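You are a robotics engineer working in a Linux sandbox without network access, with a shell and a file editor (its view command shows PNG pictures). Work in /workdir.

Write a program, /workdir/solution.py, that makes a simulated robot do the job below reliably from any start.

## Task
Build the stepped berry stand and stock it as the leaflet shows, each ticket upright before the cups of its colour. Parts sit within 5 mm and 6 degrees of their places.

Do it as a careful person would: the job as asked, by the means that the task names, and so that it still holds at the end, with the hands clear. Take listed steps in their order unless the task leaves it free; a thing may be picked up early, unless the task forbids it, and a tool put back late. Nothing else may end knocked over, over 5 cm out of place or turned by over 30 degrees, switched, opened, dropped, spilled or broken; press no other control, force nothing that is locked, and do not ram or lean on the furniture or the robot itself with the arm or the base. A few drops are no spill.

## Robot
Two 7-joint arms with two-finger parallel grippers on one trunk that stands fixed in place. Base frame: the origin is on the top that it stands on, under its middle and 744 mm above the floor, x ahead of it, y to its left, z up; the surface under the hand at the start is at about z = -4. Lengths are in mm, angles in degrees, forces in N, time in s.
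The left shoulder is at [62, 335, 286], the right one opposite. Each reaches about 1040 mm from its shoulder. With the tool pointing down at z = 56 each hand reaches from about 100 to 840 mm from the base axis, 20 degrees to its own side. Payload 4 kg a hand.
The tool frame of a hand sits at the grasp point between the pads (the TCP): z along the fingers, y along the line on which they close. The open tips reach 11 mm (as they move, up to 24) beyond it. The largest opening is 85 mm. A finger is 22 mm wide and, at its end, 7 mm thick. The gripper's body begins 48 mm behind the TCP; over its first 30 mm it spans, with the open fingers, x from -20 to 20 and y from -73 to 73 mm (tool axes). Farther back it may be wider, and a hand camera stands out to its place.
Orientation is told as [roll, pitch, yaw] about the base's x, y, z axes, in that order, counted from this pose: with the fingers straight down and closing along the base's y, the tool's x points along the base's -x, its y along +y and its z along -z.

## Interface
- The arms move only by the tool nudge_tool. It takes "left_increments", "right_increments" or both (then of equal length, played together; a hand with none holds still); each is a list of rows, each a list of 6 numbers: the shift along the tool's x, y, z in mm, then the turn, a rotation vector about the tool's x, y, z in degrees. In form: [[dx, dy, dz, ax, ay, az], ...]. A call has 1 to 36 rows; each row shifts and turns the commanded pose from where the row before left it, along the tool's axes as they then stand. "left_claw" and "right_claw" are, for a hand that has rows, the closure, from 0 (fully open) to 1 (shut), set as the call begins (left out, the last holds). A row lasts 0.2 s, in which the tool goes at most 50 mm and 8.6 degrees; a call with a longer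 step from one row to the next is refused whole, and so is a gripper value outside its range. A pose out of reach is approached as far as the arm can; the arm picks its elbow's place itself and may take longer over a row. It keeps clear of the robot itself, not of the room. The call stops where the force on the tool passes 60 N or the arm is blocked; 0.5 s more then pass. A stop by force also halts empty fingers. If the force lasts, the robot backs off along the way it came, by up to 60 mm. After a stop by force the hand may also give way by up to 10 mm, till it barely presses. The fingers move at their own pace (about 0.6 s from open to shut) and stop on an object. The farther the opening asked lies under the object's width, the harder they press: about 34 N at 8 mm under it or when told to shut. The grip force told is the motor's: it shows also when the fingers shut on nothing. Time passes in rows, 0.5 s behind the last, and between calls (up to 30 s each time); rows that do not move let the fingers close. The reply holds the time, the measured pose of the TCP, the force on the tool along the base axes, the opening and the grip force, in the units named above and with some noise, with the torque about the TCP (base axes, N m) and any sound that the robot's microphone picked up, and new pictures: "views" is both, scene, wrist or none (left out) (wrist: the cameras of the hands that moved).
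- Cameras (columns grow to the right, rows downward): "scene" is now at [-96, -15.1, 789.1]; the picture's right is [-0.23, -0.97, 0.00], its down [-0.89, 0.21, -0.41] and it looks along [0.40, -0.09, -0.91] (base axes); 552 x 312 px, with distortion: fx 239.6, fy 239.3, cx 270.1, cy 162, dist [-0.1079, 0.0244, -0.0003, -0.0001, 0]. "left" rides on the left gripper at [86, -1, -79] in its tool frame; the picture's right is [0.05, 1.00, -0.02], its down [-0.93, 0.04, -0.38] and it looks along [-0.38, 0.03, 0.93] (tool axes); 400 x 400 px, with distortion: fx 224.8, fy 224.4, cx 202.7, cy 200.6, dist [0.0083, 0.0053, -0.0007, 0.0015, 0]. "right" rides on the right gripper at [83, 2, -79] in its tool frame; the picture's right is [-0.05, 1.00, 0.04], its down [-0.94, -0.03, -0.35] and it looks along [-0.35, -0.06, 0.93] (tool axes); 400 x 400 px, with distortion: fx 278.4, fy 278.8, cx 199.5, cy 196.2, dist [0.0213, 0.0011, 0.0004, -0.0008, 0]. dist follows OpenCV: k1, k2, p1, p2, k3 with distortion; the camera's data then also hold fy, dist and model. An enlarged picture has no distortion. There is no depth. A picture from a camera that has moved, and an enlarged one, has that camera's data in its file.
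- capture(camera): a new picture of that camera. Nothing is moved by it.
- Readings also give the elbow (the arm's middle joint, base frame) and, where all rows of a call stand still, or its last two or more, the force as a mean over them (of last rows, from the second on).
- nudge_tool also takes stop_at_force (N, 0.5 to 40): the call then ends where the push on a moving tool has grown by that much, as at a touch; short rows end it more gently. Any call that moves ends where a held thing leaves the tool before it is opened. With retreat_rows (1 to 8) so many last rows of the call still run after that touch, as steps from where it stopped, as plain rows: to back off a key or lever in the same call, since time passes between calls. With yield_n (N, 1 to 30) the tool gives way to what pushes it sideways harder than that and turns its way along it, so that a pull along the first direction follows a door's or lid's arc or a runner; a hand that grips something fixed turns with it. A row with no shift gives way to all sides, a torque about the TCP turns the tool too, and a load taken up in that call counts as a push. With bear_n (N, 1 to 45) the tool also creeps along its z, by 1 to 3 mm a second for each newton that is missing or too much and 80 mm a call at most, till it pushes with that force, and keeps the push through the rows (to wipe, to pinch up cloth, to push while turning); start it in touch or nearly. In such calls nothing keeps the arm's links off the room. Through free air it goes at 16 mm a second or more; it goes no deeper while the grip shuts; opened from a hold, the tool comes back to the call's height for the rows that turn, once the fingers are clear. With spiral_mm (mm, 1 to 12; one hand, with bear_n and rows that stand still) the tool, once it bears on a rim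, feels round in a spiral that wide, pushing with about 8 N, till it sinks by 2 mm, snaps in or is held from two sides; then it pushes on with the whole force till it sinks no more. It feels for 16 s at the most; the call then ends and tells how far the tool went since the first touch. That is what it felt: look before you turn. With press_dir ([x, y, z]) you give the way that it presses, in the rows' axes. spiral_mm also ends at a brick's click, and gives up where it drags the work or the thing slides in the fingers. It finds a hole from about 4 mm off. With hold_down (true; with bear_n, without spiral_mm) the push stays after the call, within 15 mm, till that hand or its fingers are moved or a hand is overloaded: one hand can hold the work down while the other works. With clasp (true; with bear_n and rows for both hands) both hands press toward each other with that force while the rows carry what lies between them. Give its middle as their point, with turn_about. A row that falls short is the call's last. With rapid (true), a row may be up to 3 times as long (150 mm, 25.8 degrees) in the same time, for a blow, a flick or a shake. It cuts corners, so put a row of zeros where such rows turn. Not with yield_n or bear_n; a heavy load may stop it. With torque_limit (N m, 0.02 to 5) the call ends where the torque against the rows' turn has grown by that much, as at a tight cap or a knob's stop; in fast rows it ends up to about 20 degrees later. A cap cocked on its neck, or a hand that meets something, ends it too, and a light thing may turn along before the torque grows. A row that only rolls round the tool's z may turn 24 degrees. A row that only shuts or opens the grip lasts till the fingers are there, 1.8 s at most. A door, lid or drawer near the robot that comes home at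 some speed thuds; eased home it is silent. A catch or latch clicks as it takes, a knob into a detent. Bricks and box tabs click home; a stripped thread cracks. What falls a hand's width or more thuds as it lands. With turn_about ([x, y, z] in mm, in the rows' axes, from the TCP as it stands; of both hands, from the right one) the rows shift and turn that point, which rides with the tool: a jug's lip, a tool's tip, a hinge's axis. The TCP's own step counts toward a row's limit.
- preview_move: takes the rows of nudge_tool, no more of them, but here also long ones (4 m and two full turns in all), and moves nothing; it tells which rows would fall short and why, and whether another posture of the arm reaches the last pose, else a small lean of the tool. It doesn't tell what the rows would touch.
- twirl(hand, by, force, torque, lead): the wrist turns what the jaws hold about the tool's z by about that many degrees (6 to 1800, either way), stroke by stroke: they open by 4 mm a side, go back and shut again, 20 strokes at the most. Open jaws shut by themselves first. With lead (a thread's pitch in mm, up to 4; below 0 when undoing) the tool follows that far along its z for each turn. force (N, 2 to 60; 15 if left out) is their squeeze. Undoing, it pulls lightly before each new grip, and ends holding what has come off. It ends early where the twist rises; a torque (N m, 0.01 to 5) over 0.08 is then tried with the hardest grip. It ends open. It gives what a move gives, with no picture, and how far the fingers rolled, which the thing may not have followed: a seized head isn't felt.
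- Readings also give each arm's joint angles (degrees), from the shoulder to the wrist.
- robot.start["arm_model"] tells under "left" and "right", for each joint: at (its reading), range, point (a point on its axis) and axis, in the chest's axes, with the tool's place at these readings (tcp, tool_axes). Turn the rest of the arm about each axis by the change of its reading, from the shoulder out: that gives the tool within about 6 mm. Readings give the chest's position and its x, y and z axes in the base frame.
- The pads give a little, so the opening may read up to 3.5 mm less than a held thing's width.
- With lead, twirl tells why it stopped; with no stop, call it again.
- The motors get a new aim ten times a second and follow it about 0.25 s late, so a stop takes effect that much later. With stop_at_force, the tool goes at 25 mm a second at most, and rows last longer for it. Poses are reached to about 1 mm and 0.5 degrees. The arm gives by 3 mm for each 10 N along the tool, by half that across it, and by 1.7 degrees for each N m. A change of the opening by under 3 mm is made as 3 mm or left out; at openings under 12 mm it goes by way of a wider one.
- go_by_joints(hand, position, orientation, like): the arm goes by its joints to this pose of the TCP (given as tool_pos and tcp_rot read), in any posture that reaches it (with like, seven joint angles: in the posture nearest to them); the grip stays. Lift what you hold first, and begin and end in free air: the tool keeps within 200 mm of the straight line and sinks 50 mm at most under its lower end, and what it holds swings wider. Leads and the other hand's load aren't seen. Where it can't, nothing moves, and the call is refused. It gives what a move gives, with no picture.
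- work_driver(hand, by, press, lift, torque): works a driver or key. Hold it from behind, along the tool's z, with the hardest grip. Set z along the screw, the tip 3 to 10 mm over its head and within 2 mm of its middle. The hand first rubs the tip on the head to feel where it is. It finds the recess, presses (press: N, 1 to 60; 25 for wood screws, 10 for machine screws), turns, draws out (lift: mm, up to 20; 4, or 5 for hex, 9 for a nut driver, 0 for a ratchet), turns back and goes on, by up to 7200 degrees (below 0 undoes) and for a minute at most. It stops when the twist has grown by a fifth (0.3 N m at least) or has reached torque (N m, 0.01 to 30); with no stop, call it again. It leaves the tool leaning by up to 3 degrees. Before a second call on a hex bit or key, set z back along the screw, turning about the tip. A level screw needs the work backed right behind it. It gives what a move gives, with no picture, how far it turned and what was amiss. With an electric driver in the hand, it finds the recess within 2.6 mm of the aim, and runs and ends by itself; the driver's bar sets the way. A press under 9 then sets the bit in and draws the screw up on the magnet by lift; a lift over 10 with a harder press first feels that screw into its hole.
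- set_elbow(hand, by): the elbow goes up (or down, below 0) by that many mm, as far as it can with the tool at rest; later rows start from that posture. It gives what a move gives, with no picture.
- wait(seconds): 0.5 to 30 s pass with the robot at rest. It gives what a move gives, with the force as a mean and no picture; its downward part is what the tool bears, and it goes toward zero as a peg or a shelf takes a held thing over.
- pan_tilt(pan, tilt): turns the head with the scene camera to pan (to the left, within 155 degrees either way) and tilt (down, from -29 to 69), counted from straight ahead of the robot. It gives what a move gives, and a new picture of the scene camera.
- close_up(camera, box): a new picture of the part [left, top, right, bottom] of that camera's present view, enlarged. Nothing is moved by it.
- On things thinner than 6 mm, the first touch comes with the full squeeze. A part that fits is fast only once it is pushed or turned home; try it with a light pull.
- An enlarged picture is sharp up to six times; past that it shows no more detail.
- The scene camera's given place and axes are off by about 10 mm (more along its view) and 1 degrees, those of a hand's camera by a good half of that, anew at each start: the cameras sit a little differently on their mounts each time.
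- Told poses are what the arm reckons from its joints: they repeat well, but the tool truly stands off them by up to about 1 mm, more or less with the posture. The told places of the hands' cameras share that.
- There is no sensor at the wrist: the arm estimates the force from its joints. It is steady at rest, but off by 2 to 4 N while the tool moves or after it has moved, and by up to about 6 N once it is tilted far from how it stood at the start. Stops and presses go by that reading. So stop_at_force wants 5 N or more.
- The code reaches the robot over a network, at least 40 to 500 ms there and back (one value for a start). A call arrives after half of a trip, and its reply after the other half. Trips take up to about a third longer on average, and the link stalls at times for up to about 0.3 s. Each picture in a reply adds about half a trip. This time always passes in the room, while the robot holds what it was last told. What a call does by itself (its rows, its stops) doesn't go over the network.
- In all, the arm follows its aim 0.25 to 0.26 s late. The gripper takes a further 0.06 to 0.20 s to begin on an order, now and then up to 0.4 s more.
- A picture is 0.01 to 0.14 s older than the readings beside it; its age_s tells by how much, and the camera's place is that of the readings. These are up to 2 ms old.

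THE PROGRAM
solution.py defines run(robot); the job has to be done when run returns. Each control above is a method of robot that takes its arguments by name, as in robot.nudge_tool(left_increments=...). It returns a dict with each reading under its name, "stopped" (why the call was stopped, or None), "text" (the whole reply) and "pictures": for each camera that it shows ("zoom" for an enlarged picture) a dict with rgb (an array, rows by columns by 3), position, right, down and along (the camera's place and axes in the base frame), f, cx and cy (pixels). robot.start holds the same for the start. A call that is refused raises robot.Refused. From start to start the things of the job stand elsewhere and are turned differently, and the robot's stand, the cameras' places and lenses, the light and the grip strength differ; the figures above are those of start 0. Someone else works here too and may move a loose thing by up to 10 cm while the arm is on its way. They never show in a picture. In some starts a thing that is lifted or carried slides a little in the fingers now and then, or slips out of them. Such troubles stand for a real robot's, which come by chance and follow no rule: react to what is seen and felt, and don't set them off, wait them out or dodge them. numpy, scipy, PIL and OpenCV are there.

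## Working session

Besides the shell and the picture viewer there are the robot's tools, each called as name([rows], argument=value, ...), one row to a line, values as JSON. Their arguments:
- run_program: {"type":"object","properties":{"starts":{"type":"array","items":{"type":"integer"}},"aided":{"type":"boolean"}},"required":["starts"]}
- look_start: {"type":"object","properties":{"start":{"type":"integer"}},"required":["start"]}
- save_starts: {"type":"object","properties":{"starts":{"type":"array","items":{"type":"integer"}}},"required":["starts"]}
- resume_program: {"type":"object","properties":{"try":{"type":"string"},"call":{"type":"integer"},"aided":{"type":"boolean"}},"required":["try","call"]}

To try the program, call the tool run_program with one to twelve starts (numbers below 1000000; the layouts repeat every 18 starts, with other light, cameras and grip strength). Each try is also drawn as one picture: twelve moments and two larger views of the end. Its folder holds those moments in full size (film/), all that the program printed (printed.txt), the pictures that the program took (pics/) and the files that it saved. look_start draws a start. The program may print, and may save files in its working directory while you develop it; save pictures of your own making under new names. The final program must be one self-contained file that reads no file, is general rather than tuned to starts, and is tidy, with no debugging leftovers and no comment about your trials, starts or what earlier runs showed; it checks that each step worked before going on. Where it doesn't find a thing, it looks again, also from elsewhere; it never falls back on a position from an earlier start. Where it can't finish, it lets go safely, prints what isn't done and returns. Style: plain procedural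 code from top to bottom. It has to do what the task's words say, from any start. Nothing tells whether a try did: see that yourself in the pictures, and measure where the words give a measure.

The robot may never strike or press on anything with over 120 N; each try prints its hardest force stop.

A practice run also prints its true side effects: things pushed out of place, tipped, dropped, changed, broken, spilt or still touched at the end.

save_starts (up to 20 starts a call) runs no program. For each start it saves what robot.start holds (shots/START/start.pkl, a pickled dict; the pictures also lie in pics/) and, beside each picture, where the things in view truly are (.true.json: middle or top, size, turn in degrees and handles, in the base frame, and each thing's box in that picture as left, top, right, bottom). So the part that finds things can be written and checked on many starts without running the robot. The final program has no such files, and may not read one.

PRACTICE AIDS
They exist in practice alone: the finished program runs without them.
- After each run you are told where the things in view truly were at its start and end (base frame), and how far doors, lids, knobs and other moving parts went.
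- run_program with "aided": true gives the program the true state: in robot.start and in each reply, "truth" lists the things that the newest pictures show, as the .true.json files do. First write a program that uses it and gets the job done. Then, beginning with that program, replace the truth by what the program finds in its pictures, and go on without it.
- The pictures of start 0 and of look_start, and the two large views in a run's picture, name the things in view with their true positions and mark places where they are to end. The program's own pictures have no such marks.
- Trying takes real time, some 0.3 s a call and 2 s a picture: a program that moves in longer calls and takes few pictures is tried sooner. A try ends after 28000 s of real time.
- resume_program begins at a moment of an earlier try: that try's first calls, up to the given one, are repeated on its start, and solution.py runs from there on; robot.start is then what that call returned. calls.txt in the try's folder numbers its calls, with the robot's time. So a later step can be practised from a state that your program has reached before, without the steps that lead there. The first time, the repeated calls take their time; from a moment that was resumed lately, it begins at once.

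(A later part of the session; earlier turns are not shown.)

```bash
cd /workdir && wc -l src/*.py && ls dev runs | head -100 && cat dev/build.sh && cat src/75_move_parts.py
```

```text
    74 src/00_head.py
   148 src/10_geom.py
   229 src/20_shapes.py
    71 src/25_clear.py
   118 src/30_see.py
   237 src/40_act.py
   269 src/50_find.py
   138 src/60_survey.py
   157 src/70_plan.py
   221 src/72_check.py
   244 src/75_move_parts.py
   102 src/78_recover.py
    88 src/80_world.py
  2096 total
dev:
build.sh
c1.py
e1.py
e2.py
e3.py
e4.py
e5.py
e6.py
e7.py
e8.py
e9.py
ed.py
g.sh
geo.py
geo2.py
h1.py
h2.py
h3.py
kin0.py
lg.sh
lint.py
mont.py
off.py
ortho.py
p1.py
q1.py
q2.py
q3.py
q4.py
quiet.py
rect0.py
s1.py
s2.py
s3.py
s4.py
s5.py
s6.py
t0.py
t1.py
t2.py
t3.py
t4.py
t5.py
tries.py
v0.py
v1.py
v2.py
v3.py
v4.py
v5.py
v6.py
v7.py
x1.py
x2.py
x_base.py
x_cup.py
x_cup2.py
x_cup3.py
x_cup4.py
x_cup5.py
x_cup6.py
x_cup7.py
x_load.py
x_rel.py
x_res.py
x_truth.py

runs:
002_start0
004_start0
005_start0
005_start14
005_start9
006_start7
006_start8
007_start0
007_start1
007_start2
007_start3
007_start4
007_start5
007_start6
007_start7
007_start8
008_start18
008_start19
008_start20
008_start21
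008_start22
008_start23
008_start24
008_start25
008_start26
009_start2
010_start2
011_start0
011_start1
011_start3
011_start4
#!/bin/bash
cd /workdir
cat src/*.py "$@" > solution.py
python3 -m py_compile solution.py
# ---------------------------------------------------------------- picking and placing

def take_hold(w, hand, thing, grip):
    w.held[hand], w.hold[hand] = thing, inverse(tool_of(w, hand)) @ thing.pose
    w.grasp[hand] = SimpleNamespace(release=grip.release, hold=w.hold[hand], origin=thing.pose, slid=False,
                                    edge_on=thing.kind in THIN and grip.width < 20, evidence=0.05, false_alarms=0)


def let_go(w, hand):
    """Opens the fingers a little, draws them back and opens them fully."""
    set_fingers(w, hand, w.grasp[hand].release)
    w.held[hand] = None
    glide(w, hand, tool_of(w, hand) @ shift(z=-60), 12)
    set_fingers(w, hand, 85)


def raise_load(w, hand, goal, pace, rest=1):
    nudge(w, hand, np.vstack([rows_between(tool_of(w, hand), goal, pace), np.zeros((rest, 6))]))
    check_hold(w, hand)
    if gap(tool_of(w, hand), goal)[0] > 3:
        glide(w, hand, goal, pace)


def close_in(w, hand, thing, on_thing):
    """Takes the tool by sight and feel to a pose that is given in the thing's frame."""
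    check_loose(w, snap(w, hand), thing)
    if feel(w, hand, thing.pose @ on_thing, 5):
        raise Trouble(f"the fingers met something beside the {thing.name}")


def last_look(w, hand, thing):
    """Updates the place of the thing between the fingers; returns the view."""
    view = snap(w, hand)
    pose, support = refine(w, [view], thing, thing.pose, [1.5, 1.5, 0.3, 0.1, 0.1, 1], [4, 3, 2, 2])
    if support > TRUST[thing.kind]:
        thing.pose = pose
    return view


def lifts_cup(w, hand, cup, grip):
    """Tells whether the cup comes along when the fingers are raised a little."""
    view, tool, rim = last_look(w, hand, cup), tool_of(w, hand), CUP.rim * w.scale * Z
    cup.pose = shift(*-tool[:3, 1] * apply(inverse(tool) @ cup.pose, rim)[1]) @ cup.pose
    take_hold(w, hand, cup, grip)
    grasp = w.grasp[hand]
    grasp.imprint = imprint(w, view, cup)
    raise_load(w, hand, shift(z=6) @ tool, 6, 5)
    if length(apply(w.hold[hand], rim) - apply(grasp.hold, rim)) < 2:
        return True
    glide(w, hand, tool, 3)
    w.held[hand], cup.pose = None, grasp.origin
    return False


def grip_cup(w, hand, cup, grip, on_cup):
    """Slides the fingers, set a little too narrow, down over the lid: jaws that close on the thin cup can crack it.

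    The squeeze is raised while the cup is held weakly and lowered where the fingers stick. Tells whether the cup is held.
    """
    squeeze = w.squeeze[hand]
    for attempt in range(4):
        close_in(w, hand, cup, shift(*30 * cup.pose[2, :3]) @ on_cup)
        set_fingers(w, hand, grip.width - squeeze.now)
        check_loose(w, snap(w, hand), cup)
        glide(w, hand, shift(z=28) @ cup.pose @ on_cup, 3)
        stuck = feel(w, hand, cup.pose @ on_cup, 1.2, 11) and gap(tool_of(w, hand), cup.pose @ on_cup)[0] > 5
        force = w.reading[hand + "_grip_force"]
        print("  wedge", round(squeeze.now, 1), round(grip.width - w.reading[hand + "_width"], 1), force, w.reading[hand + "_wrist_force"][2], stuck)  # DEV
        weak = force < 1.6 and squeeze.now < squeeze.most - 0.3 and attempt < 2
        if stuck:
            squeeze.most = max(squeeze.now - 0.7, 1.5)
        squeeze.now = np.clip(squeeze.now + np.clip(1.6 - force / 2, -0.5, 0.9), 1.5, squeeze.most)
        if not stuck and not weak:
            if feels_load(w, hand) and lifts_cup(w, hand, cup, grip):
                return True
            squeeze.now = min(squeeze.now + 0.4, CUP_SQUEEZE.most + 0.4)
            squeeze.most = max(squeeze.most, squeeze.now)
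        set_fingers(w, hand, grip.opening)
        glide(w, hand, shift(z=32) @ cup.pose @ on_cup, 8)
    return False


def pinch(w, hand, opening):
    """Closes the fingers bit by bit until they press lightly; they take no short steps, so each starts from wider apart."""
    for opening in opening - 0.12 * np.arange(30):
        set_fingers(w, hand, opening + 3.6)
        set_fingers(w, hand, opening)
        if grip_force(w, hand) > 1.5:
            break


def grip_board(w, hand, thing, grip, on_thing):
    """Grips firmly, but a ticket only lightly where it is taken edge to edge; tells whether the fingers hold it."""
    for short in (28, 0):
        close_in(w, hand, thing, on_thing @ shift(z=-short))
    last_look(w, hand, thing)
    if thing.kind == "ticket" and grip.width > 20:
        set_fingers(w, hand, grip.width + 4)
        feel(w, hand, shift(z=-4) @ tool_of(w, hand), 1)
        pinch(w, hand, grip.width + 0.8)
    else:
        set_fingers(w, hand, grip.width - np.interp(w.strength, STRENGTHS, SQUEEZE))
    print("  grip", round(w.reading[hand + "_width"] - grip.width, 1), w.reading[hand + "_grip_force"])  # DEV
    if w.reading[hand + "_width"] < grip.width + 2.5 and feels_load(w, hand):
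        take_hold(w, hand, thing, grip)
    return w.held[hand] is thing


def pick(w, plan):
    thing, hand = plan.thing, plan.hand
    print(thing.name, hand, "cost", round(plan.cost, 1), "lean", round(180 - tilt_of(plan.tool)), thing.pose[:3, 3])  # DEV
    on_thing = inverse(thing.pose) @ plan.tool
    thing.misses[hand] += 1
    travel(w, other_hand(hand), PARKED)
    travel(w, hand, plan.joints)
    view = snap(w, hand)
    check_loose(w, view, thing)
    check_neighbours(w, view, thing, thing.pose[:3, 3])
    try:
        glide(w, hand, thing.pose @ on_thing @ shift(z=-60), 10, plan.grip.opening)
        if not (grip_cup if thing.kind == "cup" else grip_board)(w, hand, thing, plan.grip, on_thing):
            raise Trouble(f"the fingers did not get hold of the {thing.name}")
    except Trouble:
        if not w.held[hand]:
            set_fingers(w, hand, plan.grip.opening)
            glide(w, hand, plan.tool @ shift(z=-HOVER), 12)
        raise
    origin = w.grasp[hand].origin
    if thing.sunk and gap(thing.rack, origin)[0] < 8:
        thing.rack = shift(*origin[:2, 3], thing.rack[2, 3]) @ turn(Z, yaw_of(origin))
    thing.sunk = 0
    raise_load(w, hand, shift(z=LIFT) @ origin @ inverse(w.grasp[hand].hold), 8)


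def carry_over(w, hand, targets):
    """Takes the held thing above the handiest of the targets; returns that target and the view from there."""
    thing, grasp = w.held[hand], w.grasp[hand]
    for _ in range(4):
        if grasp.slid:
            measure_slide(w, hand)
        cost, tool, joints = best_approach(w, hand, thing, targets @ inverse(w.hold[hand]), grasp.release, False)
        if cost == np.inf:
            raise Trouble(f"the {thing.name} cannot be set down as it is held")
        target = tool @ w.hold[hand]
        travel(w, hand, joints)
        view = check_hold(w, hand)
        if not grasp.slid and max(gap(tool @ w.hold[hand], target)) < 8:
            break
    return target, view


def goals_of(thing, seated_pose):
    """The poses in which the thing may be let go into its seat."""
    return seated_pose @ shift(z=LET_GO[thing.kind]) @ likenesses(thing)


def insert(w, hand, base, seat):
    """Sets the held thing into a seat of the base; returns the seat turned the way in which the thing went in."""
    thing, grasp = w.held[hand], w.grasp[hand]
    entry, free = ENTRY[thing.kind] * w.scale, LET_GO[thing.kind]
    for attempt, (x, y) in enumerate(PROBES):
        grasp.slid |= attempt == 2 and grasp.edge_on
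        if attempt == 0 or grasp.slid:
            target, view = carry_over(w, hand, goals_of(thing, base.pose @ seat))
            seat = inverse(base.pose) @ target @ shift(z=-free)
            if base is w.plinth:
                watch_stand(w, view)
        glide(w, hand, base.pose @ seat @ shift(x, y, entry + 10) @ inverse(w.hold[hand]), 8)
        check_base(w, check_hold(w, hand), base)
        if grasp.slid and attempt % 3 < 2:
            continue
        tool = base.pose @ seat @ shift(x, y) @ inverse(w.hold[hand])
        for height in (6, 3):
            glide(w, hand, shift(z=entry + height) @ tool, 4)
        feel(w, hand, shift(z=free - 1) @ tool, 2.5)
        check_hold(w, hand)
        distance, angle = misfit(thing, thing.pose, base.pose @ seat @ shift(z=free))
        print("  in", d6(base.pose @ seat, thing.pose))  # DEV
        if distance < 0.42 * (entry - free) and angle < (5 if thing.colour else 2.5):
            let_go(w, hand)
            thing.pose = base.pose @ seat
            return seat
        glide(w, hand, shift(z=8) @ tool_of(w, hand), 4)
    raise Trouble(f"the {thing.name} did not go into its seat")


def put_down(w, hand, rests):
    """Sets the held thing down in one of the poses."""
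    thing = w.held[hand]
    rest, view = carry_over(w, hand, rests)
    check_neighbours(w, view, thing, rest[:3, 3])
    if any(gap(rest, slot)[0] < 1 for slot in free_slots(w, thing)):
        insert(w, hand, new_thing("slot", rest), np.eye(4))
        thing.sunk = RACK.depth
        return
    glide(w, hand, shift(z=30) @ rest @ inverse(w.hold[hand]), 8)
    check_hold(w, hand)
    glide(w, hand, shift(z=20) @ rest @ inverse(w.hold[hand]), 6)
    feel(w, hand, shift(z=-1.5) @ rest @ inverse(w.hold[hand]), 2.5)
    let_go(w, hand)
    thing.pose = rest
    if thing.kind == "ticket" and 5 < tilt_of(rest) < 20:
        thing.sunk = RACK.depth
        check_lean(w, thing)


def fetch(w, name, seat):
    """Picks up a thing of that name so that it can be set into the seat, by way of a rest if need be; returns the hand."""
    choice = [thing for thing in loose(w) if thing.name == name and thing.pose is not None]
    if not choice:
        raise Trouble(f"no {name} was found")
    goals, options = goals_of(choice[0], w.plinth.pose @ seat), grips(w, choice[0])
    strays = [thing for thing in choice if thing.last_seen is not None]
    for _ in range(4):
        for things in (strays, choice):
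            plan = direct = plan_transfer(w, things, options, goals)
            for thing in things:
                plan = plan or plan_relay(w, thing, options, goals)
            if plan:
                break
        if not plan:
            break
        pick(w, plan)
        if direct:
            return plan.hand
        put_down(w, plan.hand, plan.target[None])
    raise Trouble(f"no {name} can be taken to its seat")


def set_aside(w, hand):
    """Puts the held thing in a safe place, or else back where it was."""
    thing, grasp = w.held[hand], w.grasp[hand]
    back_off(w, hand)
    rests = next(rest_choices(w, thing))
    reachable = len(rests) and best_approach(w, hand, thing, rests @ inverse(w.hold[hand]), grasp.release, False)[0] < np.inf
    put_down(w, hand, rests if reachable else grasp.origin[None])


def lower_here(w, hand):
    thing = w.held[hand]
    feel(w, hand, shift(z=w.table - heights(w, thing, thing.pose)[0]) @ tool_of(w, hand), 5)
    let_go(w, hand)
```

```bash
cd /workdir && cat src/72_check.py && cat src/80_world.py
```

```text
# ---------------------------------------------------------------- checking by sight

def seated(w):
    return [thing for thing in w.things if thing.seat is not None]


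def loose(w):
    return [thing for thing in w.things[1:] if thing.seat is None]


def lose(w, thing):
    thing.last_seen, thing.pose, thing.seat = middle_of(w, thing, thing.pose), None, None


def whole_stand(w):
    """The plinth and all that sits on it as one thing."""
    edges, core = [w.plinth.edges], [w.plinth.core]
    for part in seated(w):
        seat = sized(np.eye(4), 1 / w.scale) @ sized(part.seat, w.scale)
        edges.append(moved_edges(part.edges, seat))
        core.append(moved(part.blocks, seat))
    return varied(w.plinth, edges=np.vstack(edges), core=np.vstack(core))


def set_base(w, base, pose):
    """Notes a new place of the plinth, with all that sits on it, or of a slot of the rack."""
    base.pose = shift(*pose[:2, 3], base.pose[2, 3]) @ turn(Z, yaw_of(pose))
    for thing in seated(w):
        thing.pose = w.plinth.pose @ thing.seat


def overview(w):
    return snap_at(w, "scene", apply(w.plinth.pose, np.vstack([oblong(0, 0, z, 340, 290) for z in (0, 130)])))


def check_base(w, view, base):
    """Updates the place of the stand or of a slot from a close view; returns the share of its outline that was seen."""
    pose, support = refine(varied(w, things=loose(w)), [view], whole_stand(w) if base is w.plinth else base, base.pose,
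                           [3, 3, 0.3, 0.01, 0.01, 1], [8, 5, 3, 2, 2])
    print("  stand", d6(base.pose, pose)[[0, 1, 2, 5]], round(support, 2))  # DEV
    if support < 0.25 or gap(pose, base.pose)[0] > 5:
        return 0.0
    set_base(w, base, pose)
    return support


def watch_stand(w, close):
    """Makes sure with the scene camera and a close view that the stand has not been moved."""
    view, stand, world = overview(w), whole_stand(w), varied(w, things=loose(w))
    pose, support = refine(world, [view], stand, stand.pose, [8, 8, 0.1, 0.01, 0.01, 3], [14, 12, 8, 5, 3, 2, 2])
    seen = support > 0.55 and len(visible_edges(world, view, stand, pose)) > 60
    print("  watch", d6(w.plinth.pose, pose)[[0, 1, 5]], round(support, 2), len(visible_edges(world, view, stand, pose)))  # DEV
    if seen and gap(pose, stand.pose)[0] > 3:
        set_base(w, w.plinth, pose)
    if check_base(w, close, w.plinth) < 0.55 and not seen:
        w.stand_lost = True
        raise Trouble("the stand is not seen where it was")


def check_loose(w, view, thing):
    """Updates the place of a thing that is about to be taken."""
    before = thing.pose
    pose, support = locate(w, view, thing, [3, 3, 0.3, 0.1, 0.1, 0.01 if thing.kind == "cup" and tilt_of(before) < 10 else 2])
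    print("  loose", d6(before, pose)[[0, 1, 2, 5]], round(support, 2))  # DEV
    if support > TRUST[thing.kind]:
        thing.pose = pose
    elif not find_upright(w, view, thing, (before[:3, 3], 130)):
        lose(w, thing)
    if thing.pose is None or gap(before, thing.pose)[0] > 7:
        raise Trouble(f"the {thing.name} is not where it was")


def check_lean(w, thing):
    """Measures how a thing that was put into a wide groove has come to lean."""
    views = close_views(w, middle_of(w, thing, thing.pose), 250, ALL_ROUND)
    if views:
        thing.pose = best_match(w, views, thing, thing.pose @ turn(X, np.arange(-40, 41, 10)), ANYHOW)[0]
        print("  LEAN", tilt_of(thing.pose))  # DEV


def check_neighbours(w, view, thing, point):
    """Updates the places of the other loose things round the point, as far as the view shows them well."""
    for other in loose(w):
        if other is thing or other.pose is None:
            continue
        spots = apply(sized(other.pose, w.scale), other.spots)
        shown = open_to(w, view, spots) & ~hidden(spots, eye_of(w, view), part_blocks(w, [other]), 0)
        if shown.mean() < 0.8 or length(spots - point).min() > 180:
            continue
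        before = other.pose
        pose, trust = best_match(w, [view], other, [before], [4, 4, 0.1, 0.1, 0.1, 2])
        if trust > TRUST[other.kind]:
            other.pose = pose
        elif not find_upright(w, view, other, (before[:3, 3], 130)) and painted(w, view, other, before) < 0.5:
            lose(w, other)
        if other.pose is None or gap(before, other.pose)[0] > 7:
            raise Trouble(f"the {other.name} has been moved")


def check_seat(w, views, thing):
    """Tells whether a part sits where it belongs; if not, it counts as lost."""
    shown = sum(len(visible_edges(w, view, thing, thing.pose)) for view in views)
    pose, support = refine(w, views, thing, thing.pose, [2, 2, 2, 2, 2, 2], [8, 5, 3, 2, 2])
    distance, angle = misfit(thing, pose, thing.pose)
    print("  seat", thing.name, d6(thing.pose, pose), round(support, 2), shown)  # DEV
    if shown > 11 * len(views) and (support < 0.35 or distance > 4.5 or angle > 5.5):
        lose(w, thing)
    return thing.seat is not None


# ---------------------------------------------------------------- watching what the fingers hold

def texture(view):
    logs = np.log(view.image + 12)
    return np.tanh((cv2.GaussianBlur(logs, (0, 0), 1.5) - cv2.GaussianBlur(logs, (0, 0), 5)) / 0.08)


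def imprint(w, view, cup):
    """Points on the near side of a cup and the pattern that they show."""
    heights = np.r_[np.arange(4, 46, 3), np.arange(46, 62)]
    radii = np.interp(heights, [0, CUP.rim, 55, 62], [CUP.foot_radius, CUP.neck_radius, 16, 0])
    points = np.vstack([circle(0, 0, z, radius, int(2.5 * radius)) for z, radius in zip(heights, radii)]) * w.scale
    eye = apply(inverse(cup.pose), eye_of(w, view))
    points = points[(unit(points - np.minimum(points[:, 2:] + 2, 35) * Z) * unit(eye - points)).sum(1) > 0.2]
    return points, sample(texture(view), project(lens_of(w, view) @ cup.pose, points)).ravel()


def track_cup(w, view, tool, grasp, swing):
    """The slid and swung pose in which a held cup shows its imprint best, and how well it does."""
    pose, (points, pattern) = tool @ grasp.hold, grasp.imprint
    pivot = shift(*apply(pose, CUP.rim * w.scale * Z)) @ turn(Z, bearing(*tool[:2, 1]) - 90)
    image, slide = texture(view), np.zeros(3)
    for ranges in ((np.arange(-6, 7, 2), np.arange(-12, 21, 1.5), swing + np.arange(-18, 19, 3)), 3 * [np.arange(-1.5, 1.6, 0.5)]):
        slides = slide + np.stack(np.meshgrid(*ranges), -1).reshape(-1, 3)
        poses = turn(Y, slides[:, 2])
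        poses[:, 0, 3], poses[:, 2, 3] = slides[:, 0], -slides[:, 1]
        poses = pivot @ poses @ inverse(pivot) @ pose
        match = np.concatenate([unit(sample(image, project(lens_of(w, view) @ some, points)).reshape(len(some), -1)) @ unit(pattern)
                                for some in np.array_split(poses, 10)])
        best = np.argmax(match - np.abs(slides) @ [0.02, 0.005, 0.005])
        slide = slides[best]
    return poses[best], match[best]


def ends_in_place(w, view, thing, pose):
    """Tells whether the edges across a thin part are where the pose puts them; seen edge-on, they alone betray a slide."""
    edges = visible_edges(w, view, thing, pose)
    edges = edges[np.abs(edges[:, 4]) > 0.9]
    if len(edges) < 2:
        return True
    offset, strength = find_steps(view, *edge_pixels(lens_of(w, view) @ sized(pose, w.scale), edges), edges[:, 12:], 14)
    return strength @ (np.abs(offset) < 3.2) > 0.4 * (strength + 0.01).sum()


def track_board(w, view, tool, grasp, thing):
    """The pose of a held flat part; notes in the grasp when it has slid."""
    axes = shift(*-tool[:3, 3]) @ tool
    steady, support = refine(w, [view], thing, tool @ grasp.hold, [0.4, 0.8, 0.3, 0.3, 0.15, 0.3], [3, 2, 2], axes)
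    print("  board", round(support, 2), end="")  # DEV
    if grasp.edge_on:
        grasp.slid |= grasp.false_alarms < 2 and not ends_in_place(w, view, thing, steady)
        print(" SLID" * bool(grasp.slid), end="")  # DEV
        grasp.evidence += support ** 4
        grasp.hold = between(grasp.hold, inverse(tool) @ steady, support ** 4 / grasp.evidence)
        return tool @ grasp.hold
    slid, better = locate(w, view, thing, [3, 0.8, 3, 0.4, 4, 0.4], axes)
    if better < 0.4 or better < support + 0.05 or gap(slid, steady)[0] < 2.5 and support > 0.65:
        return steady
    print(" SLID", round(better, 2), end="")  # DEV
    grasp.hold = inverse(tool) @ slid
    return slid


def feels_load(w, hand):
    return w.reading[hand + "_width"] > 1.5 and grip_force(w, hand) > 0.2


def check_hold(w, hand):
    """Updates how the thing sits in the fingers; returns the view."""
    view, thing, grasp = snap(w, hand), w.held[hand], w.grasp[hand]
    tool, pose = tool_of(w, hand), thing.pose
    if thing.kind == "cup":
        found, match = track_cup(w, view, tool, grasp, 0)
        if match < 0.45:
            found, match = max((track_cup(w, view, tool, grasp, swing) for swing in (0, -33, 33)), key=lambda pair: pair[1])
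        print("  match", round(match, 2), end="")  # DEV
        pose = found if match > 0.33 else pose if feels_load(w, hand) else None
    else:
        pose = track_board(w, view, tool, grasp, thing) if feels_load(w, hand) else None
    if pose is None:
        w.held[hand] = None
        lose(w, thing)
        lost(w, hand)  # DEV
        raise Trouble(f"the {thing.name} slipped out")
    print("  held", d6(tool, pose @ inverse(w.hold[hand])), w.reading[hand + "_width"], w.reading[hand + "_grip_force"])  # DEV
    thing.pose, w.hold[hand] = pose, inverse(tool) @ pose
    return view


def measure_slide(w, hand):
    """Shows the scene camera the face of a part that the hand's camera sees edge-on, to measure how it is held."""
    thing, grasp, side = w.held[hand], w.grasp[hand], np.sign(w.arms[hand].shoulder[1])
    back_off(w, hand)
    visit(w, hand, np.array([shift(*place) @ turn(Z, bearing(*(w.head[:2, 3] - place[:2])) - 90) @ turn(X, 35) @ turn(Z, spin) @ DOWN
                             for place in grid([240, 0], [421, 241], 60, [240, 300]) * [1, side, 1] for spin in (0, 180)]))
    close, tool = check_hold(w, hand), tool_of(w, hand)
    face, axes = snap_at(w, "scene", apply(thing.pose, thing.edges[:, :3] * 1.5 - 15 * Z)), shift(*-tool[:3, 3]) @ tool
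    pose, support = locate(w, face, thing, [8, 0.5, 8, 0.3, 10, 0.3], axes)
    print("  MEASURE", d6(tool, pose @ inverse(w.hold[hand])), round(support, 2), end="")  # DEV
    if support > 0.5:
        pose = refine(w, [face, close], thing, pose, [3, 0.5, 3, 0.3, 3, 0.3], [6, 4, 3, 2, 2], axes)[0]
        pose = refine(w, [close], thing, pose, [2, 0.8, 0.2, 0.3, 0.1, 0.3], [5, 3, 2, 2], axes)[0]
        print("", d6(tool, pose @ inverse(w.hold[hand])))  # DEV
    if support > 0.5 and max(gap(pose, thing.pose)) > 1:
        thing.pose, grasp.evidence = pose, 0.2
        w.hold[hand] = grasp.hold = inverse(tool) @ pose
    else:
        grasp.false_alarms += 1
    grasp.slid = False


# ---------------------------------------------------------------- the job

def new_world(robot):
    start = robot.start
    w = SimpleNamespace(robot=robot, reading=start, arms={hand: read_arm(start, hand) for hand in HANDS},
                        head=camera_pose(start["pictures"]["scene"]), balance=dict.fromkeys(CAMERAS, np.ones(3)),
                        held=dict.fromkeys(HANDS), hold={}, grasp={}, strength=0.0, stand_lost=False,
                        squeeze={hand: varied(CUP_SQUEEZE) for hand in HANDS}, random=np.random.default_rng(0))
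    w.cameras = {camera: {**picture, "rgb": None, "size": np.array(picture["rgb"].shape[1::-1])}
                 for camera, picture in start["pictures"].items()}
    w.mount = {hand: inverse(tool_of(w, hand)) @ camera_pose(start["pictures"][hand]) for hand in HANDS}
    return w


def open_steps(w):
    """Names and seats of the parts that the stand still lacks, in the leaflet's order."""
    p = PLINTH
    rows = [(p.groove_y + (i - 1) * SIDE.run, p.groove_floor + SIDE.low + i * SIDE.rise) for i in range(3)]
    steps = [("side", (i * p.groove_x, p.groove_y, p.groove_floor), 90) for i in (-1, 1)]
    steps += [("tread", (0, y, z), 0) for y, z in rows]
    steps += [(f"{colour} cup", (i * TREAD.pitch, y, z + TREAD.pocket_floor), 0)
              for i, colour in enumerate(w.columns, -1) for y, z in rows]
    steps += [(f"{colour} ticket", (i * p.pitch, p.rail_y, p.slot_floor), 0) for i, colour in enumerate(w.columns, -1)]
    steps = [(name, shift(*w.scale * np.array(place)) @ turn(Z, yaw)) for name, place, yaw in steps]
    return [(name, seat) for name, seat in steps if not any(gap(seat, thing.seat)[0] < 1 for thing in seated(w))]


def do_step(w, name, seat):
    hand = next((hand for hand in HANDS if w.held[hand]), None) or fetch(w, name, seat)
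    thing = w.held[hand]
    thing.seat = insert(w, hand, w.plinth, seat)
    view = snap(w, hand)
    check_base(w, view, w.plinth)
    if not check_seat(w, [view], thing):
        raise Trouble(f"the {thing.name} is not in its seat")


def build(w):
    """Works through the steps, trying each again after a mishap; tells whether the stand passed the last look."""
    failures, most_seated = 0, 0
    while failures < 10:
        checkpoint(w)  # DEV
        try:
            if failures:
                clear_hands(w)
                for hand in HANDS:
                    if w.held[hand] and failures > 1 and not w.stand_lost:
                        set_aside(w, hand)
                if failures % 3 == 0 and seated(w) and not any(w.held.values()) and not w.stand_lost:
                    inspect_stand(w)
            if open_steps(w):
                recover(w, open_steps(w)[0][0])
            if open_steps(w):
                do_step(w, *open_steps(w)[0])
            else:
                inspect_stand(w)
                if not open_steps(w):
                    return True
                failures += 1
        except Trouble as trouble:
            print(f"TROUBLE: {trouble}.")
            failures += 1
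        if len(seated(w)) > most_seated:
            failures, most_seated = 0, len(seated(w))
    return False


def give_up(w):
    """Puts down what the hands hold, if need be on whatever is below, and takes the hands away."""
    for hand in HANDS:
        for way in (set_aside, lower_here, clear_hand):
            try:
                if w.held[hand] or way is clear_hand:
                    way(w, hand)
            except Trouble as trouble:
                print(f"On freeing the {hand} hand: {trouble}.")


def run(robot):
    w = new_world(robot)
    if not survey(w):
        give_up(w)
        print("Not done: nothing has been built, because the table could not be surveyed.")
    elif build(w):
        print("The stand is built and stocked.")
    else:
        give_up(w)
        print("Not done:", ", ".join(name for name, _ in open_steps(w)) or "the last look at the stand")
```

```bash
cd /workdir && cat src/00_head.py src/40_act.py src/78_recover.py
```

```text
"""Builds the stepped berry stand and stocks it as the leaflet shows.

Lengths are in mm and angles in degrees. A pose is a 4 x 4 matrix in the base frame.
"""
from functools import cache
from types import SimpleNamespace

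import cv2
import numpy as np
from scipy import ndimage
from scipy.sparse.csgraph import dijkstra
from scipy.spatial.transform import Rotation

HANDS = ("left", "right")
CAMERAS = HANDS + ("scene",)
X, Y, Z = np.eye(3)
DOWN = np.diag([-1.0, 1.0, -1.0, 1.0])
PARKED = np.array([0.0, -22.0, 0.0, 80.0, 0.0, 65.0, 0.0])
ALOFT = np.array([0.0, -5.0, 0.0, 85.0, 0.0, 100.0, 0.0])  # out of the way with a load
HOVER, LIFT = 100, 75  # how far off the tool waits before a grip, and how high it lifts
SPARES, SLACK = (15, 7), 8.5  # how much wider than a thing the fingers open to take it and to leave it
ALL_ROUND = ((0, 20), (-70, -15), (70, -15))  # spins and leans of a hand that looks a thing over
ON_TABLE, ANYHOW = [7, 7, 0.3, 0.1, 0.1, 5], [14, 14, 14, 12, 12, 8]  # leeway of a fit along and about x, y and z

# Proportions of the kit; its size is measured. A part's origin is the middle of its foot, x runs along it.
# The plinth's ticket rail lies toward -y, a side's highest step toward +x.
PLINTH = SimpleNamespace(length=288, width=240, height=21.8, groove_x=123.2, groove_y=10.9, groove_length=198,
                         groove_width=12.85, rail_y=-108.5, rail_length=218.6, rail_width=17.8, rail_top=33.8, pitch=73.55,
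                         slot_length=57.25, slot_width=4.85, groove_floor=4, slot_floor=22)
SIDE = SimpleNamespace(run=65.45, thickness=11.9, low=37.7, rise=31.7, peg_radius=3.9, peg_shoulder=13.5, peg_height=16)
TREAD = SimpleNamespace(length=274, width=53.6, height=12.9, hole_x=123.1, hole_radius=4.4, pitch=73.4, pocket_radius=19.75,
                        pocket_floor=4)
TICKET = SimpleNamespace(length=55.55, thickness=3.97, height=39.7)
CUP = SimpleNamespace(foot_radius=17.4, neck_radius=22.6, neck=43.5, rim_radius=23.7, rim=45.8, mouth_radius=21.7, height=65.3)
RACK = SimpleNamespace(floor=4, depth=16, bar_top=12, bar_width=35.8)
LEAFLET = SimpleNamespace(width=438, height=310, slope=60)
# How far under a board's width the fingers close, for a weak and for a strong gripper (its force in N when shut).
STRENGTHS, SQUEEZE = (30, 45), (8, 6)
# How far under a cup's width the fingers are set at first, and at most.
CUP_SQUEEZE = SimpleNamespace(now=3.2, most=4.6)
# How deep a part's seat is, and how far above the seat's floor it is let go.
ENTRY = {"side": 18, "tread": 16, "cup": 9, "ticket": 12}
LET_GO = {"side": 0, "tread": 0, "cup": 0, "ticket": 4}
# Offsets at which a part is tried in its seat, one after the other.
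PROBES = ((0, 0), (0, 0), (0, 0), (0, 0.8), (0, -0.8), (1.4, 0), (-1.4, 0), (1.2, 1), (-1.2, -1), (1.2, -1), (-1.2, 1), (2.8, 0), (-2.8, 0))
# Turns about its x in which a part lies on the table, and in which it may lean on something.
LYING = {"side": (0, 90, -90), "tread": (0, 90, 180), "cup": (0, 82), "ticket": (0, 90)}
LEANING = {"side": (30, -30, 60, -60), "tread": (30, 60), "cup": (40, 120), "ticket": (30, 60)}
# Share of its outline that a picture has to show for a part to count as seen where it is expected, and as found elsewhere.
TRUST = {"side": 0.45, "tread": 0.8, "cup": 0.4, "ticket": 0.5}
FOUND = {"plinth": 0.7, "side": 0.7, "tread": 0.84, "cup": 0.56, "ticket": 0.72}
THIN = ("side", "ticket")

# Weights of red, green and blue that rise across an edge toward the named surface.
BRIGHT = np.array([0.33, 0.34, 0.33])
WOODEN = np.array([1.0, 0.0, -1.0])
CHALKY = np.array([0.0, 0.3, 0.7])
COLOURS = {"red": np.array([0.8, -0.8, 0.0]), "green": np.array([-0.7, 1.5, -0.8]), "blue": np.array([-0.6, -0.5, 1.1])}
# Hue, its leeway and the least saturation of a paint, in the plane of log(red / green) and log(green / blue).
PAINTS = {"wood": (46, 34, 0.12), "red": (-6, 24, 0.35), "green": (118, 34, 0.18), "blue": (-110, 32, 0.15)}


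class Trouble(Exception):
    """A step did not work out."""


class Refusal(Trouble):
    """The robot refused a call."""


def varied(record, **changes):
    return SimpleNamespace(**{**vars(record), **changes})


# ---------------------------------------------------------------- moving

def call(w, control, **arguments):
    try:
        reply = getattr(w.robot, control)(**arguments)
    except w.robot.Refused as refusal:
        raise Refusal(f"{control} was refused: {refusal}") from None
    if "left_tool_pos" in reply:
        w.reading = reply
        for hand, thing in w.held.items():
            if thing:
                thing.pose = tool_of(w, hand) @ w.hold[hand]
    return reply


def tool_of(w, hand):
    roll, pitch, yaw = w.reading[hand + "_tcp_rot"]
    return shift(*w.reading[hand + "_tool_pos"]) @ turn(Z, yaw) @ turn(Y, pitch) @ turn(X, roll) @ DOWN


def joints_of(w, hand):
    return np.array(w.reading[hand + "_joint angles"])


def nudge(w, hand, rows, opening=None, **options):
    if opening is not None:
        options[hand + "_claw"] = float(np.clip(1 - opening / 85, 0, 1))
    return call(w, "nudge_tool", **{hand + "_increments": np.asarray(rows, float).tolist()}, **options)


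def set_fingers(w, hand, opening):
    return nudge(w, hand, np.zeros((3, 6)), opening)[hand + "_width"]


def grip_force(w, hand):
    """The fingers' force; a small one is lost in the noise of a single reading."""
    forces = [w.reading[hand + "_grip_force"]]
    while len(forces) < (8 if max(forces) > 0.24 else 3) and forces[0] < 2.5:
        forces.append(call(w, "wait", seconds=0.5)[hand + "_grip_force"])
    return np.mean(forces)


def rows_between(start, goal, pace):
    distance, angle = gap(start, goal)
    count = min(34, int(max(distance / pace, angle / min(8.0, pace))) + 1)
    poses = np.array([between(start, goal, i / count) for i in range(count + 1)])
    steps = inverse(poses[:-1]) @ poses[1:]
    return np.c_[steps[:, :3, 3], rotation_vector(steps)]


def glide(w, hand, goal, pace=25, opening=None):
    """Moves the tool along a straight line and lets it settle."""
    reply = nudge(w, hand, np.vstack([rows_between(tool_of(w, hand), goal, pace), np.zeros((1, 6))]), opening)
    distance, angle = gap(tool_of(w, hand), goal)
    if reply["stopped"] or distance > 8 or angle > 3:
        raise Trouble(reply["stopped"] or f"the {hand} hand fell short")


def feel(w, hand, goal, pace, force=8):
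    """Moves the tool along a straight line until it touches something; tells whether it did."""
    rows = np.vstack([rows_between(tool_of(w, hand), goal, pace), np.zeros((1, 6))])
    return bool(nudge(w, hand, rows, stop_at_force=force)["stopped"])


def carried_balls(w, hand):
    blocks = hand_blocks(w.reading[hand + "_width"])
    if w.held[hand]:
        blocks = np.vstack([blocks, moved(w.held[hand].blocks, w.hold[hand], w.scale)])
    return beads(blocks, 14)


def posture_room(w, hand, joints):
    """Clearance of the whole arm with its load; the limbs need more of it than the hand."""
    skip = [w.held[hand]]
    return np.minimum(hand_room(w, hand, chain(w.arms[hand], joints)[0], carried_balls(w, hand), skip),
                      limb_room(w, hand, joints, skip) - 5)


def route(w, hand, goal, detour):
    """Postures to pass on a clear way to the goal posture."""
    arm, start = w.arms[hand], joints_of(w, hand)
    ends = np.array([start, goal])
    end_tools, end_room = chain(arm, ends)[0], np.minimum(posture_room(w, hand, ends), 25)
    nodes = [ends]
    for way in (np.array([Z, Z]), unit(Z - 2 * end_tools[:, :3, 2])):
        joints = ends
        for rise in (50, 100, 150, 200):
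            tools = end_tools.copy()
            tools[:, :3, 3] += rise * way
            joints, reached = follow(arm, joints, tools)
            nodes.append(joints[reached])
    for share in (0, 0.33, 0.67, 1):
        first, *_, last = start + (goal - start) * share
        nodes += [[[first * keep, lean, 0, bend, 0, 180 - lean - bend, last]]
                  for keep in (1, 0.6) for lean, bend in ((-12, 115), (8, 100), (3, 86), (25, 70))]
    nodes.append((start + goal) / 2 + w.random.normal(size=(40, 7)) * [30, 20, 30, 20, 20, 25, 40] + [0, -10, 0, -10, 0, 10, 0])
    nodes = np.vstack(nodes)
    nodes = nodes[(np.arange(len(nodes)) < 2) | (joint_room(arm, nodes) > 3) & (posture_room(w, hand, nodes) > end_room.min() - 2)]
    costs = np.abs(nodes[:, None] - nodes).max(-1) + 0.3 * length(nodes[:, None] - nodes) + 25
    if detour:
        costs *= w.random.uniform(1, 2, costs.shape) * costs / 100
        costs[0, 1] = costs[1, 0] = np.inf
    checked = set()
    for _ in range(400):
        before = dijkstra(costs, indices=1, return_predecessors=True)[1]
        if before[0] < 0:
            break
        path = [0]
        while path[-1] != 1:
            path.append(before[path[-1]])
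        legs = [leg for leg in zip(path, path[1:]) if leg not in checked]
        if not legs:
            return nodes[path[1:]]
        for a, b in legs:
            joints = np.linspace(nodes[a], nodes[b], int(length(nodes[a] - nodes[b]) / 3) + 8)
            tools = chain(arm, joints)[0]
            away = length(tools[:, None, :3, 3] - end_tools[:, :3, 3])
            checked.add((a, b))
            if (posture_room(w, hand, joints) < np.minimum((end_room - 3 + away / 10).min(1), 22)).any():
                costs[a, b] = costs[b, a] = np.inf
    raise Trouble(f"no clear way for the {hand} arm")


def travel(w, hand, goal):
    """Takes the arm to a posture, by another way if the robot refuses the first."""
    if np.abs(joints_of(w, hand) - goal).max() < 1.5:
        return
    for detour in (False, True, True):
        try:
            for joints in route(w, hand, goal, detour):
                tool = chain(w.arms[hand], joints)[0][0]
                reply = call(w, "go_by_joints", hand=hand, position=tool[:3, 3].tolist(), like=joints.tolist(),
                             orientation=Rotation.from_matrix((tool @ DOWN)[:3, :3]).as_euler("xyz", degrees=True).tolist())
                if reply["stopped"] or gap(tool_of(w, hand), tool)[0] > 10:
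                    raise Trouble(reply["stopped"] or f"the {hand} arm fell short")
        except Refusal:
            print("REFUSED", joints_of(w, hand), joints)  # DEV
            continue
        call(w, "wait", seconds=0.5)
        return
    raise Trouble(f"the {hand} arm was refused every way")


def best_postures(w, hand, paths, skip=()):
    """For each row of tool poses, the best posture in which to begin it and its cost (infinite if there is none)."""
    arm, swivels = w.arms[hand], np.array([0, 14, -14, 28, -28, 44, -44, 60, -60, 80, -80])
    poses = np.repeat(paths, len(swivels), 0)
    first, usable = postures(arm, poses[:, 0], np.tile(swivels, len(paths)))
    cost = np.where(usable, np.tile((swivels / 60) ** 2, len(paths)) + (first[:, 0] / 115) ** 6, np.inf)
    joints, worst, reserve = first.copy(), np.zeros(len(first)), 2 * (w.held[hand] is None)
    for i in range(paths.shape[1]):
        alive = np.flatnonzero(np.isfinite(cost))
        if not len(alive):
            break
        joints[alive], reached = follow(arm, joints[alive], poses[alive, i])
        slack, room = joint_room(arm, joints[alive]), limb_room(w, hand, joints[alive], skip)
        cost[alive[~reached | (slack < 1 + reserve) | (room < 10 + reserve)]] = np.inf
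        strain = (np.maximum(1 - slack / 16, 0) ** 2 + np.maximum(1 - room / 50, 0) ** 2
                  + 0.3 * np.maximum(1 - np.abs(joints[alive, 5]) / 20, 0) ** 2)
        worst[alive] = np.maximum(worst[alive], 5 * strain)
    cost = (cost + worst).reshape(len(paths), -1)
    return first.reshape(len(paths), -1, 7)[np.arange(len(paths)), cost.argmin(1)], cost.min(1)


def visit(w, hand, tools, costs=0.0):
    """Takes the tool to whichever of the poses suits the arm best."""
    joints, strain = best_postures(w, hand, tools[:, None], [w.held[hand]])
    strain += costs + np.abs(joints - joints_of(w, hand)).max(1) / 200
    strain[hand_room(w, hand, tools, carried_balls(w, hand), [w.held[hand]]) < 22] = np.inf
    if not np.isfinite(strain.min()):
        raise Trouble(f"the {hand} hand cannot get there")
    travel(w, hand, joints[strain.argmin()])


def back_off(w, hand):
    """Raises the hand a little, as far as that goes."""
    tool = tool_of(w, hand)
    if tool[2, 3] < 200:
        nudge(w, hand, rows_between(tool, shift(z=LIFT) @ tool, 15))


# ---------------------------------------------------------------- taking pictures

def camera_pose(picture):
    pose = shift(*picture["position"])
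    pose[:3, :3] = Rotation.from_matrix(np.c_[picture["right"], picture["down"], picture["along"]]).as_matrix()
    return pose


def snap(w, camera, box=None):
    """An undistorted view, white balanced, with the robot's shape at that moment."""
    box = [int(value) for value in ([0, 0, *w.cameras[camera]["size"]] if box is None else box)]
    picture = call(w, "close_up", camera=camera, box=box)["pictures"]["zoom"]
    return SimpleNamespace(camera=camera, pose=camera_pose(picture), focal=picture["f"],
                           middle=np.array([picture["cx"], picture["cy"]]), maps={},
                           image=(picture["rgb"] * w.balance[camera]).astype(np.float32),
                           robot=np.vstack([arm_blocks(w, "left"), arm_blocks(w, "right"), mast_blocks()[:-1]]))


def snap_at(w, camera, points):
    """An enlarged view that frames the points as far as the camera sees them."""
    data = w.cameras[camera]
    pose = w.head if camera == "scene" else tool_of(w, camera) @ w.mount[camera]
    seen = apply(inverse(pose @ twist(w.correction[camera])), points)
    flat = np.clip(seen[:, :2] / np.maximum(seen[:, 2:], 1), -1.5, 1.5)
    radius = (flat ** 2).sum(1, keepdims=True)
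    size, (first, second) = data["size"], data.get("dist", (0, 0))[:2]
    pixels = np.clip(flat * (1 + first * radius + second * radius ** 2) * data["f"] + [data["cx"], data["cy"]], 0, size)
    span = size * np.clip((np.ptp(pixels, axis=0) / size).max(), 0.22, 1)
    corner = np.clip((pixels.min(0) + pixels.max(0) - span) / 2, 0, size - span)
    return snap(w, camera, np.r_[corner, corner + span])


def turn_head(w, pan, tilt):
    w.head = camera_pose(call(w, "pan_tilt", pan=float(pan), tilt=float(tilt))["pictures"]["scene"])


def stitched(tiles):
    """One view from enlarged views that were taken from the same place."""
    focal = tiles[0].focal
    middle = np.max([tile.middle * focal / tile.focal for tile in tiles], 0)
    size = middle + np.max([(tile.image.shape[1::-1] - tile.middle) * focal / tile.focal for tile in tiles], 0)
    total = 0
    for tile in tiles:
        zoom = focal / tile.focal
        weight = np.outer(*[np.hanning(count) for count in tile.image.shape[:2]])[..., None] ** 2 + 1e-6
        total += cv2.warpAffine((np.dstack([tile.image, np.ones_like(weight)]) * weight).astype(np.float32),
                                np.c_[zoom * np.eye(2), middle - zoom * tile.middle], tuple(size.astype(int)))
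    return varied(tiles[0], middle=middle, image=total[..., :3] / np.maximum(total[..., 3:], 1e-12))


def panorama(w):
    size = w.cameras["scene"]["size"]
    corners = [np.array([x, y]) for y in (0, 0.32, 0.64) for x in (0, 0.32, 0.64)]
    return stitched([snap(w, "scene", np.r_[corner * size, (corner + 0.36) * size]) for corner in corners])


# ---------------------------------------------------------------- after a mishap

def clear_hand(w, hand):
    """Raises the hand and parks it, unless it still holds something."""
    try:
        back_off(w, hand)
        if w.held[hand]:
            check_hold(w, hand)
    except Trouble as trouble:
        print(f"On raising the {hand} hand: {trouble}.")
    if not w.held[hand]:
        travel(w, hand, PARKED)
        set_fingers(w, hand, 85)


def clear_hands(w):
    for hand in HANDS:
        clear_hand(w, hand)


def find_stand(w):
    for hand in HANDS:
        travel(w, hand, ALOFT if w.held[hand] else PARKED)
    stand = whole_stand(w)
    if not find_upright(varied(w, things=loose(w)), panorama(w), stand, (stand.pose[:3, 3], 130)):
        raise Trouble("the stand was not found again")
    set_base(w, w.plinth, stand.pose)
    w.stand_lost = False


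def sightings(w, near):
    """Views in which to seek a lost thing, each with the part of the table to search: near the point, then everywhere."""
    near = np.r_[near[:2], w.table]
    yield snap_at(w, "scene", near + circle(0, 0, 0, 190)), (near, 170)
    for view in close_views(w, near, 400, [(None, 10)]):
        yield view, (near, 200)
    whole = panorama(w)
    yield whole, None
    for point in patrol(w, whole, near):
        for view in close_views(w, point, 460, [(None, 0)]):
            yield view, None


def examine(w, thing, pose):
    """Looks from close by and from several sides at what seems to be the lost thing; tells whether it is."""
    thing.pose, middle = pose, middle_of(w, thing, pose)
    views = close_views(w, middle, 250 if thing.colour else 340, ALL_ROUND)
    thing.pose = None
    if not views:
        return False
    pose, trust = match_fallen(w, views, thing, (middle, 80))
    if thing.rack is not None and length(thing.rack[:3, 3] - middle) < 100:
        racked = best_match(w, views, varied(thing, sunk=RACK.depth), [thing.rack], [5, 2, 0.5, 2, 0.1, 1])
        if racked[1] > max(trust - 0.03, FOUND[thing.kind]):
            (pose, trust), thing.sunk = racked, RACK.depth
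    print("  EXAMINE", thing.name, pose is not None and (middle_of(w, thing, pose), round(tilt_of(pose))), round(trust, 2))  # DEV
    if trust > FOUND[thing.kind]:
        thing.pose = lettering_up(w, views[0], thing, pose) if thing.kind == "ticket" and tilt_of(pose) > 20 else pose
    return thing.pose is not None


def find_lost(w, thing):
    """Looks for a thing until it is found or the whole table has been seen."""
    for view, around in sightings(w, 300 * X if thing.last_seen is None else thing.last_seen):
        if thing.sunk:
            if find_upright(w, view, thing, around):
                return
        else:
            pose, trust = match_fallen(w, [view], thing, around)
            print("  SEEK", thing.name, view.camera, pose is not None and (middle_of(w, thing, pose), round(tilt_of(pose))), round(trust, 2))  # DEV
            if trust > 0.8 * FOUND[thing.kind] and examine(w, thing, pose):
                return


def recover(w, name):
    """Finds again what has gone astray; a part that turns out to sit in an open seat stays there."""
    if w.stand_lost:
        find_stand(w)
    for thing in loose(w):
        if thing.pose is None and (thing.last_seen is not None or thing.name == name) and not any(w.held.values()):
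            find_lost(w, thing)
            if thing.pose is None:
                thing.last_seen, thing.sunk = None, 0
                continue
            for wanted, seat in open_steps(w):
                if wanted == thing.name and max(misfit(thing, thing.pose, w.plinth.pose @ seat)) < 4:
                    thing.seat = seat


def inspect_stand(w):
    """Looks from several sides whether the parts that bear nothing still sit where they belong."""
    views = close_views(w, apply(w.plinth.pose, 60 * Z), 360, [(-70, -10), (0, 20), (70, -10)])
    for view in views:
        check_base(w, view, w.plinth)
    parts = seated(w)
    for thing in parts:
        if thing.colour or not any(other.kind == {"side": "tread", "tread": "cup"}[thing.kind] for other in parts):
            if not check_seat(w, views, thing):
                print(f"The {thing.name} has left its seat.")
    clear_hands(w)
```

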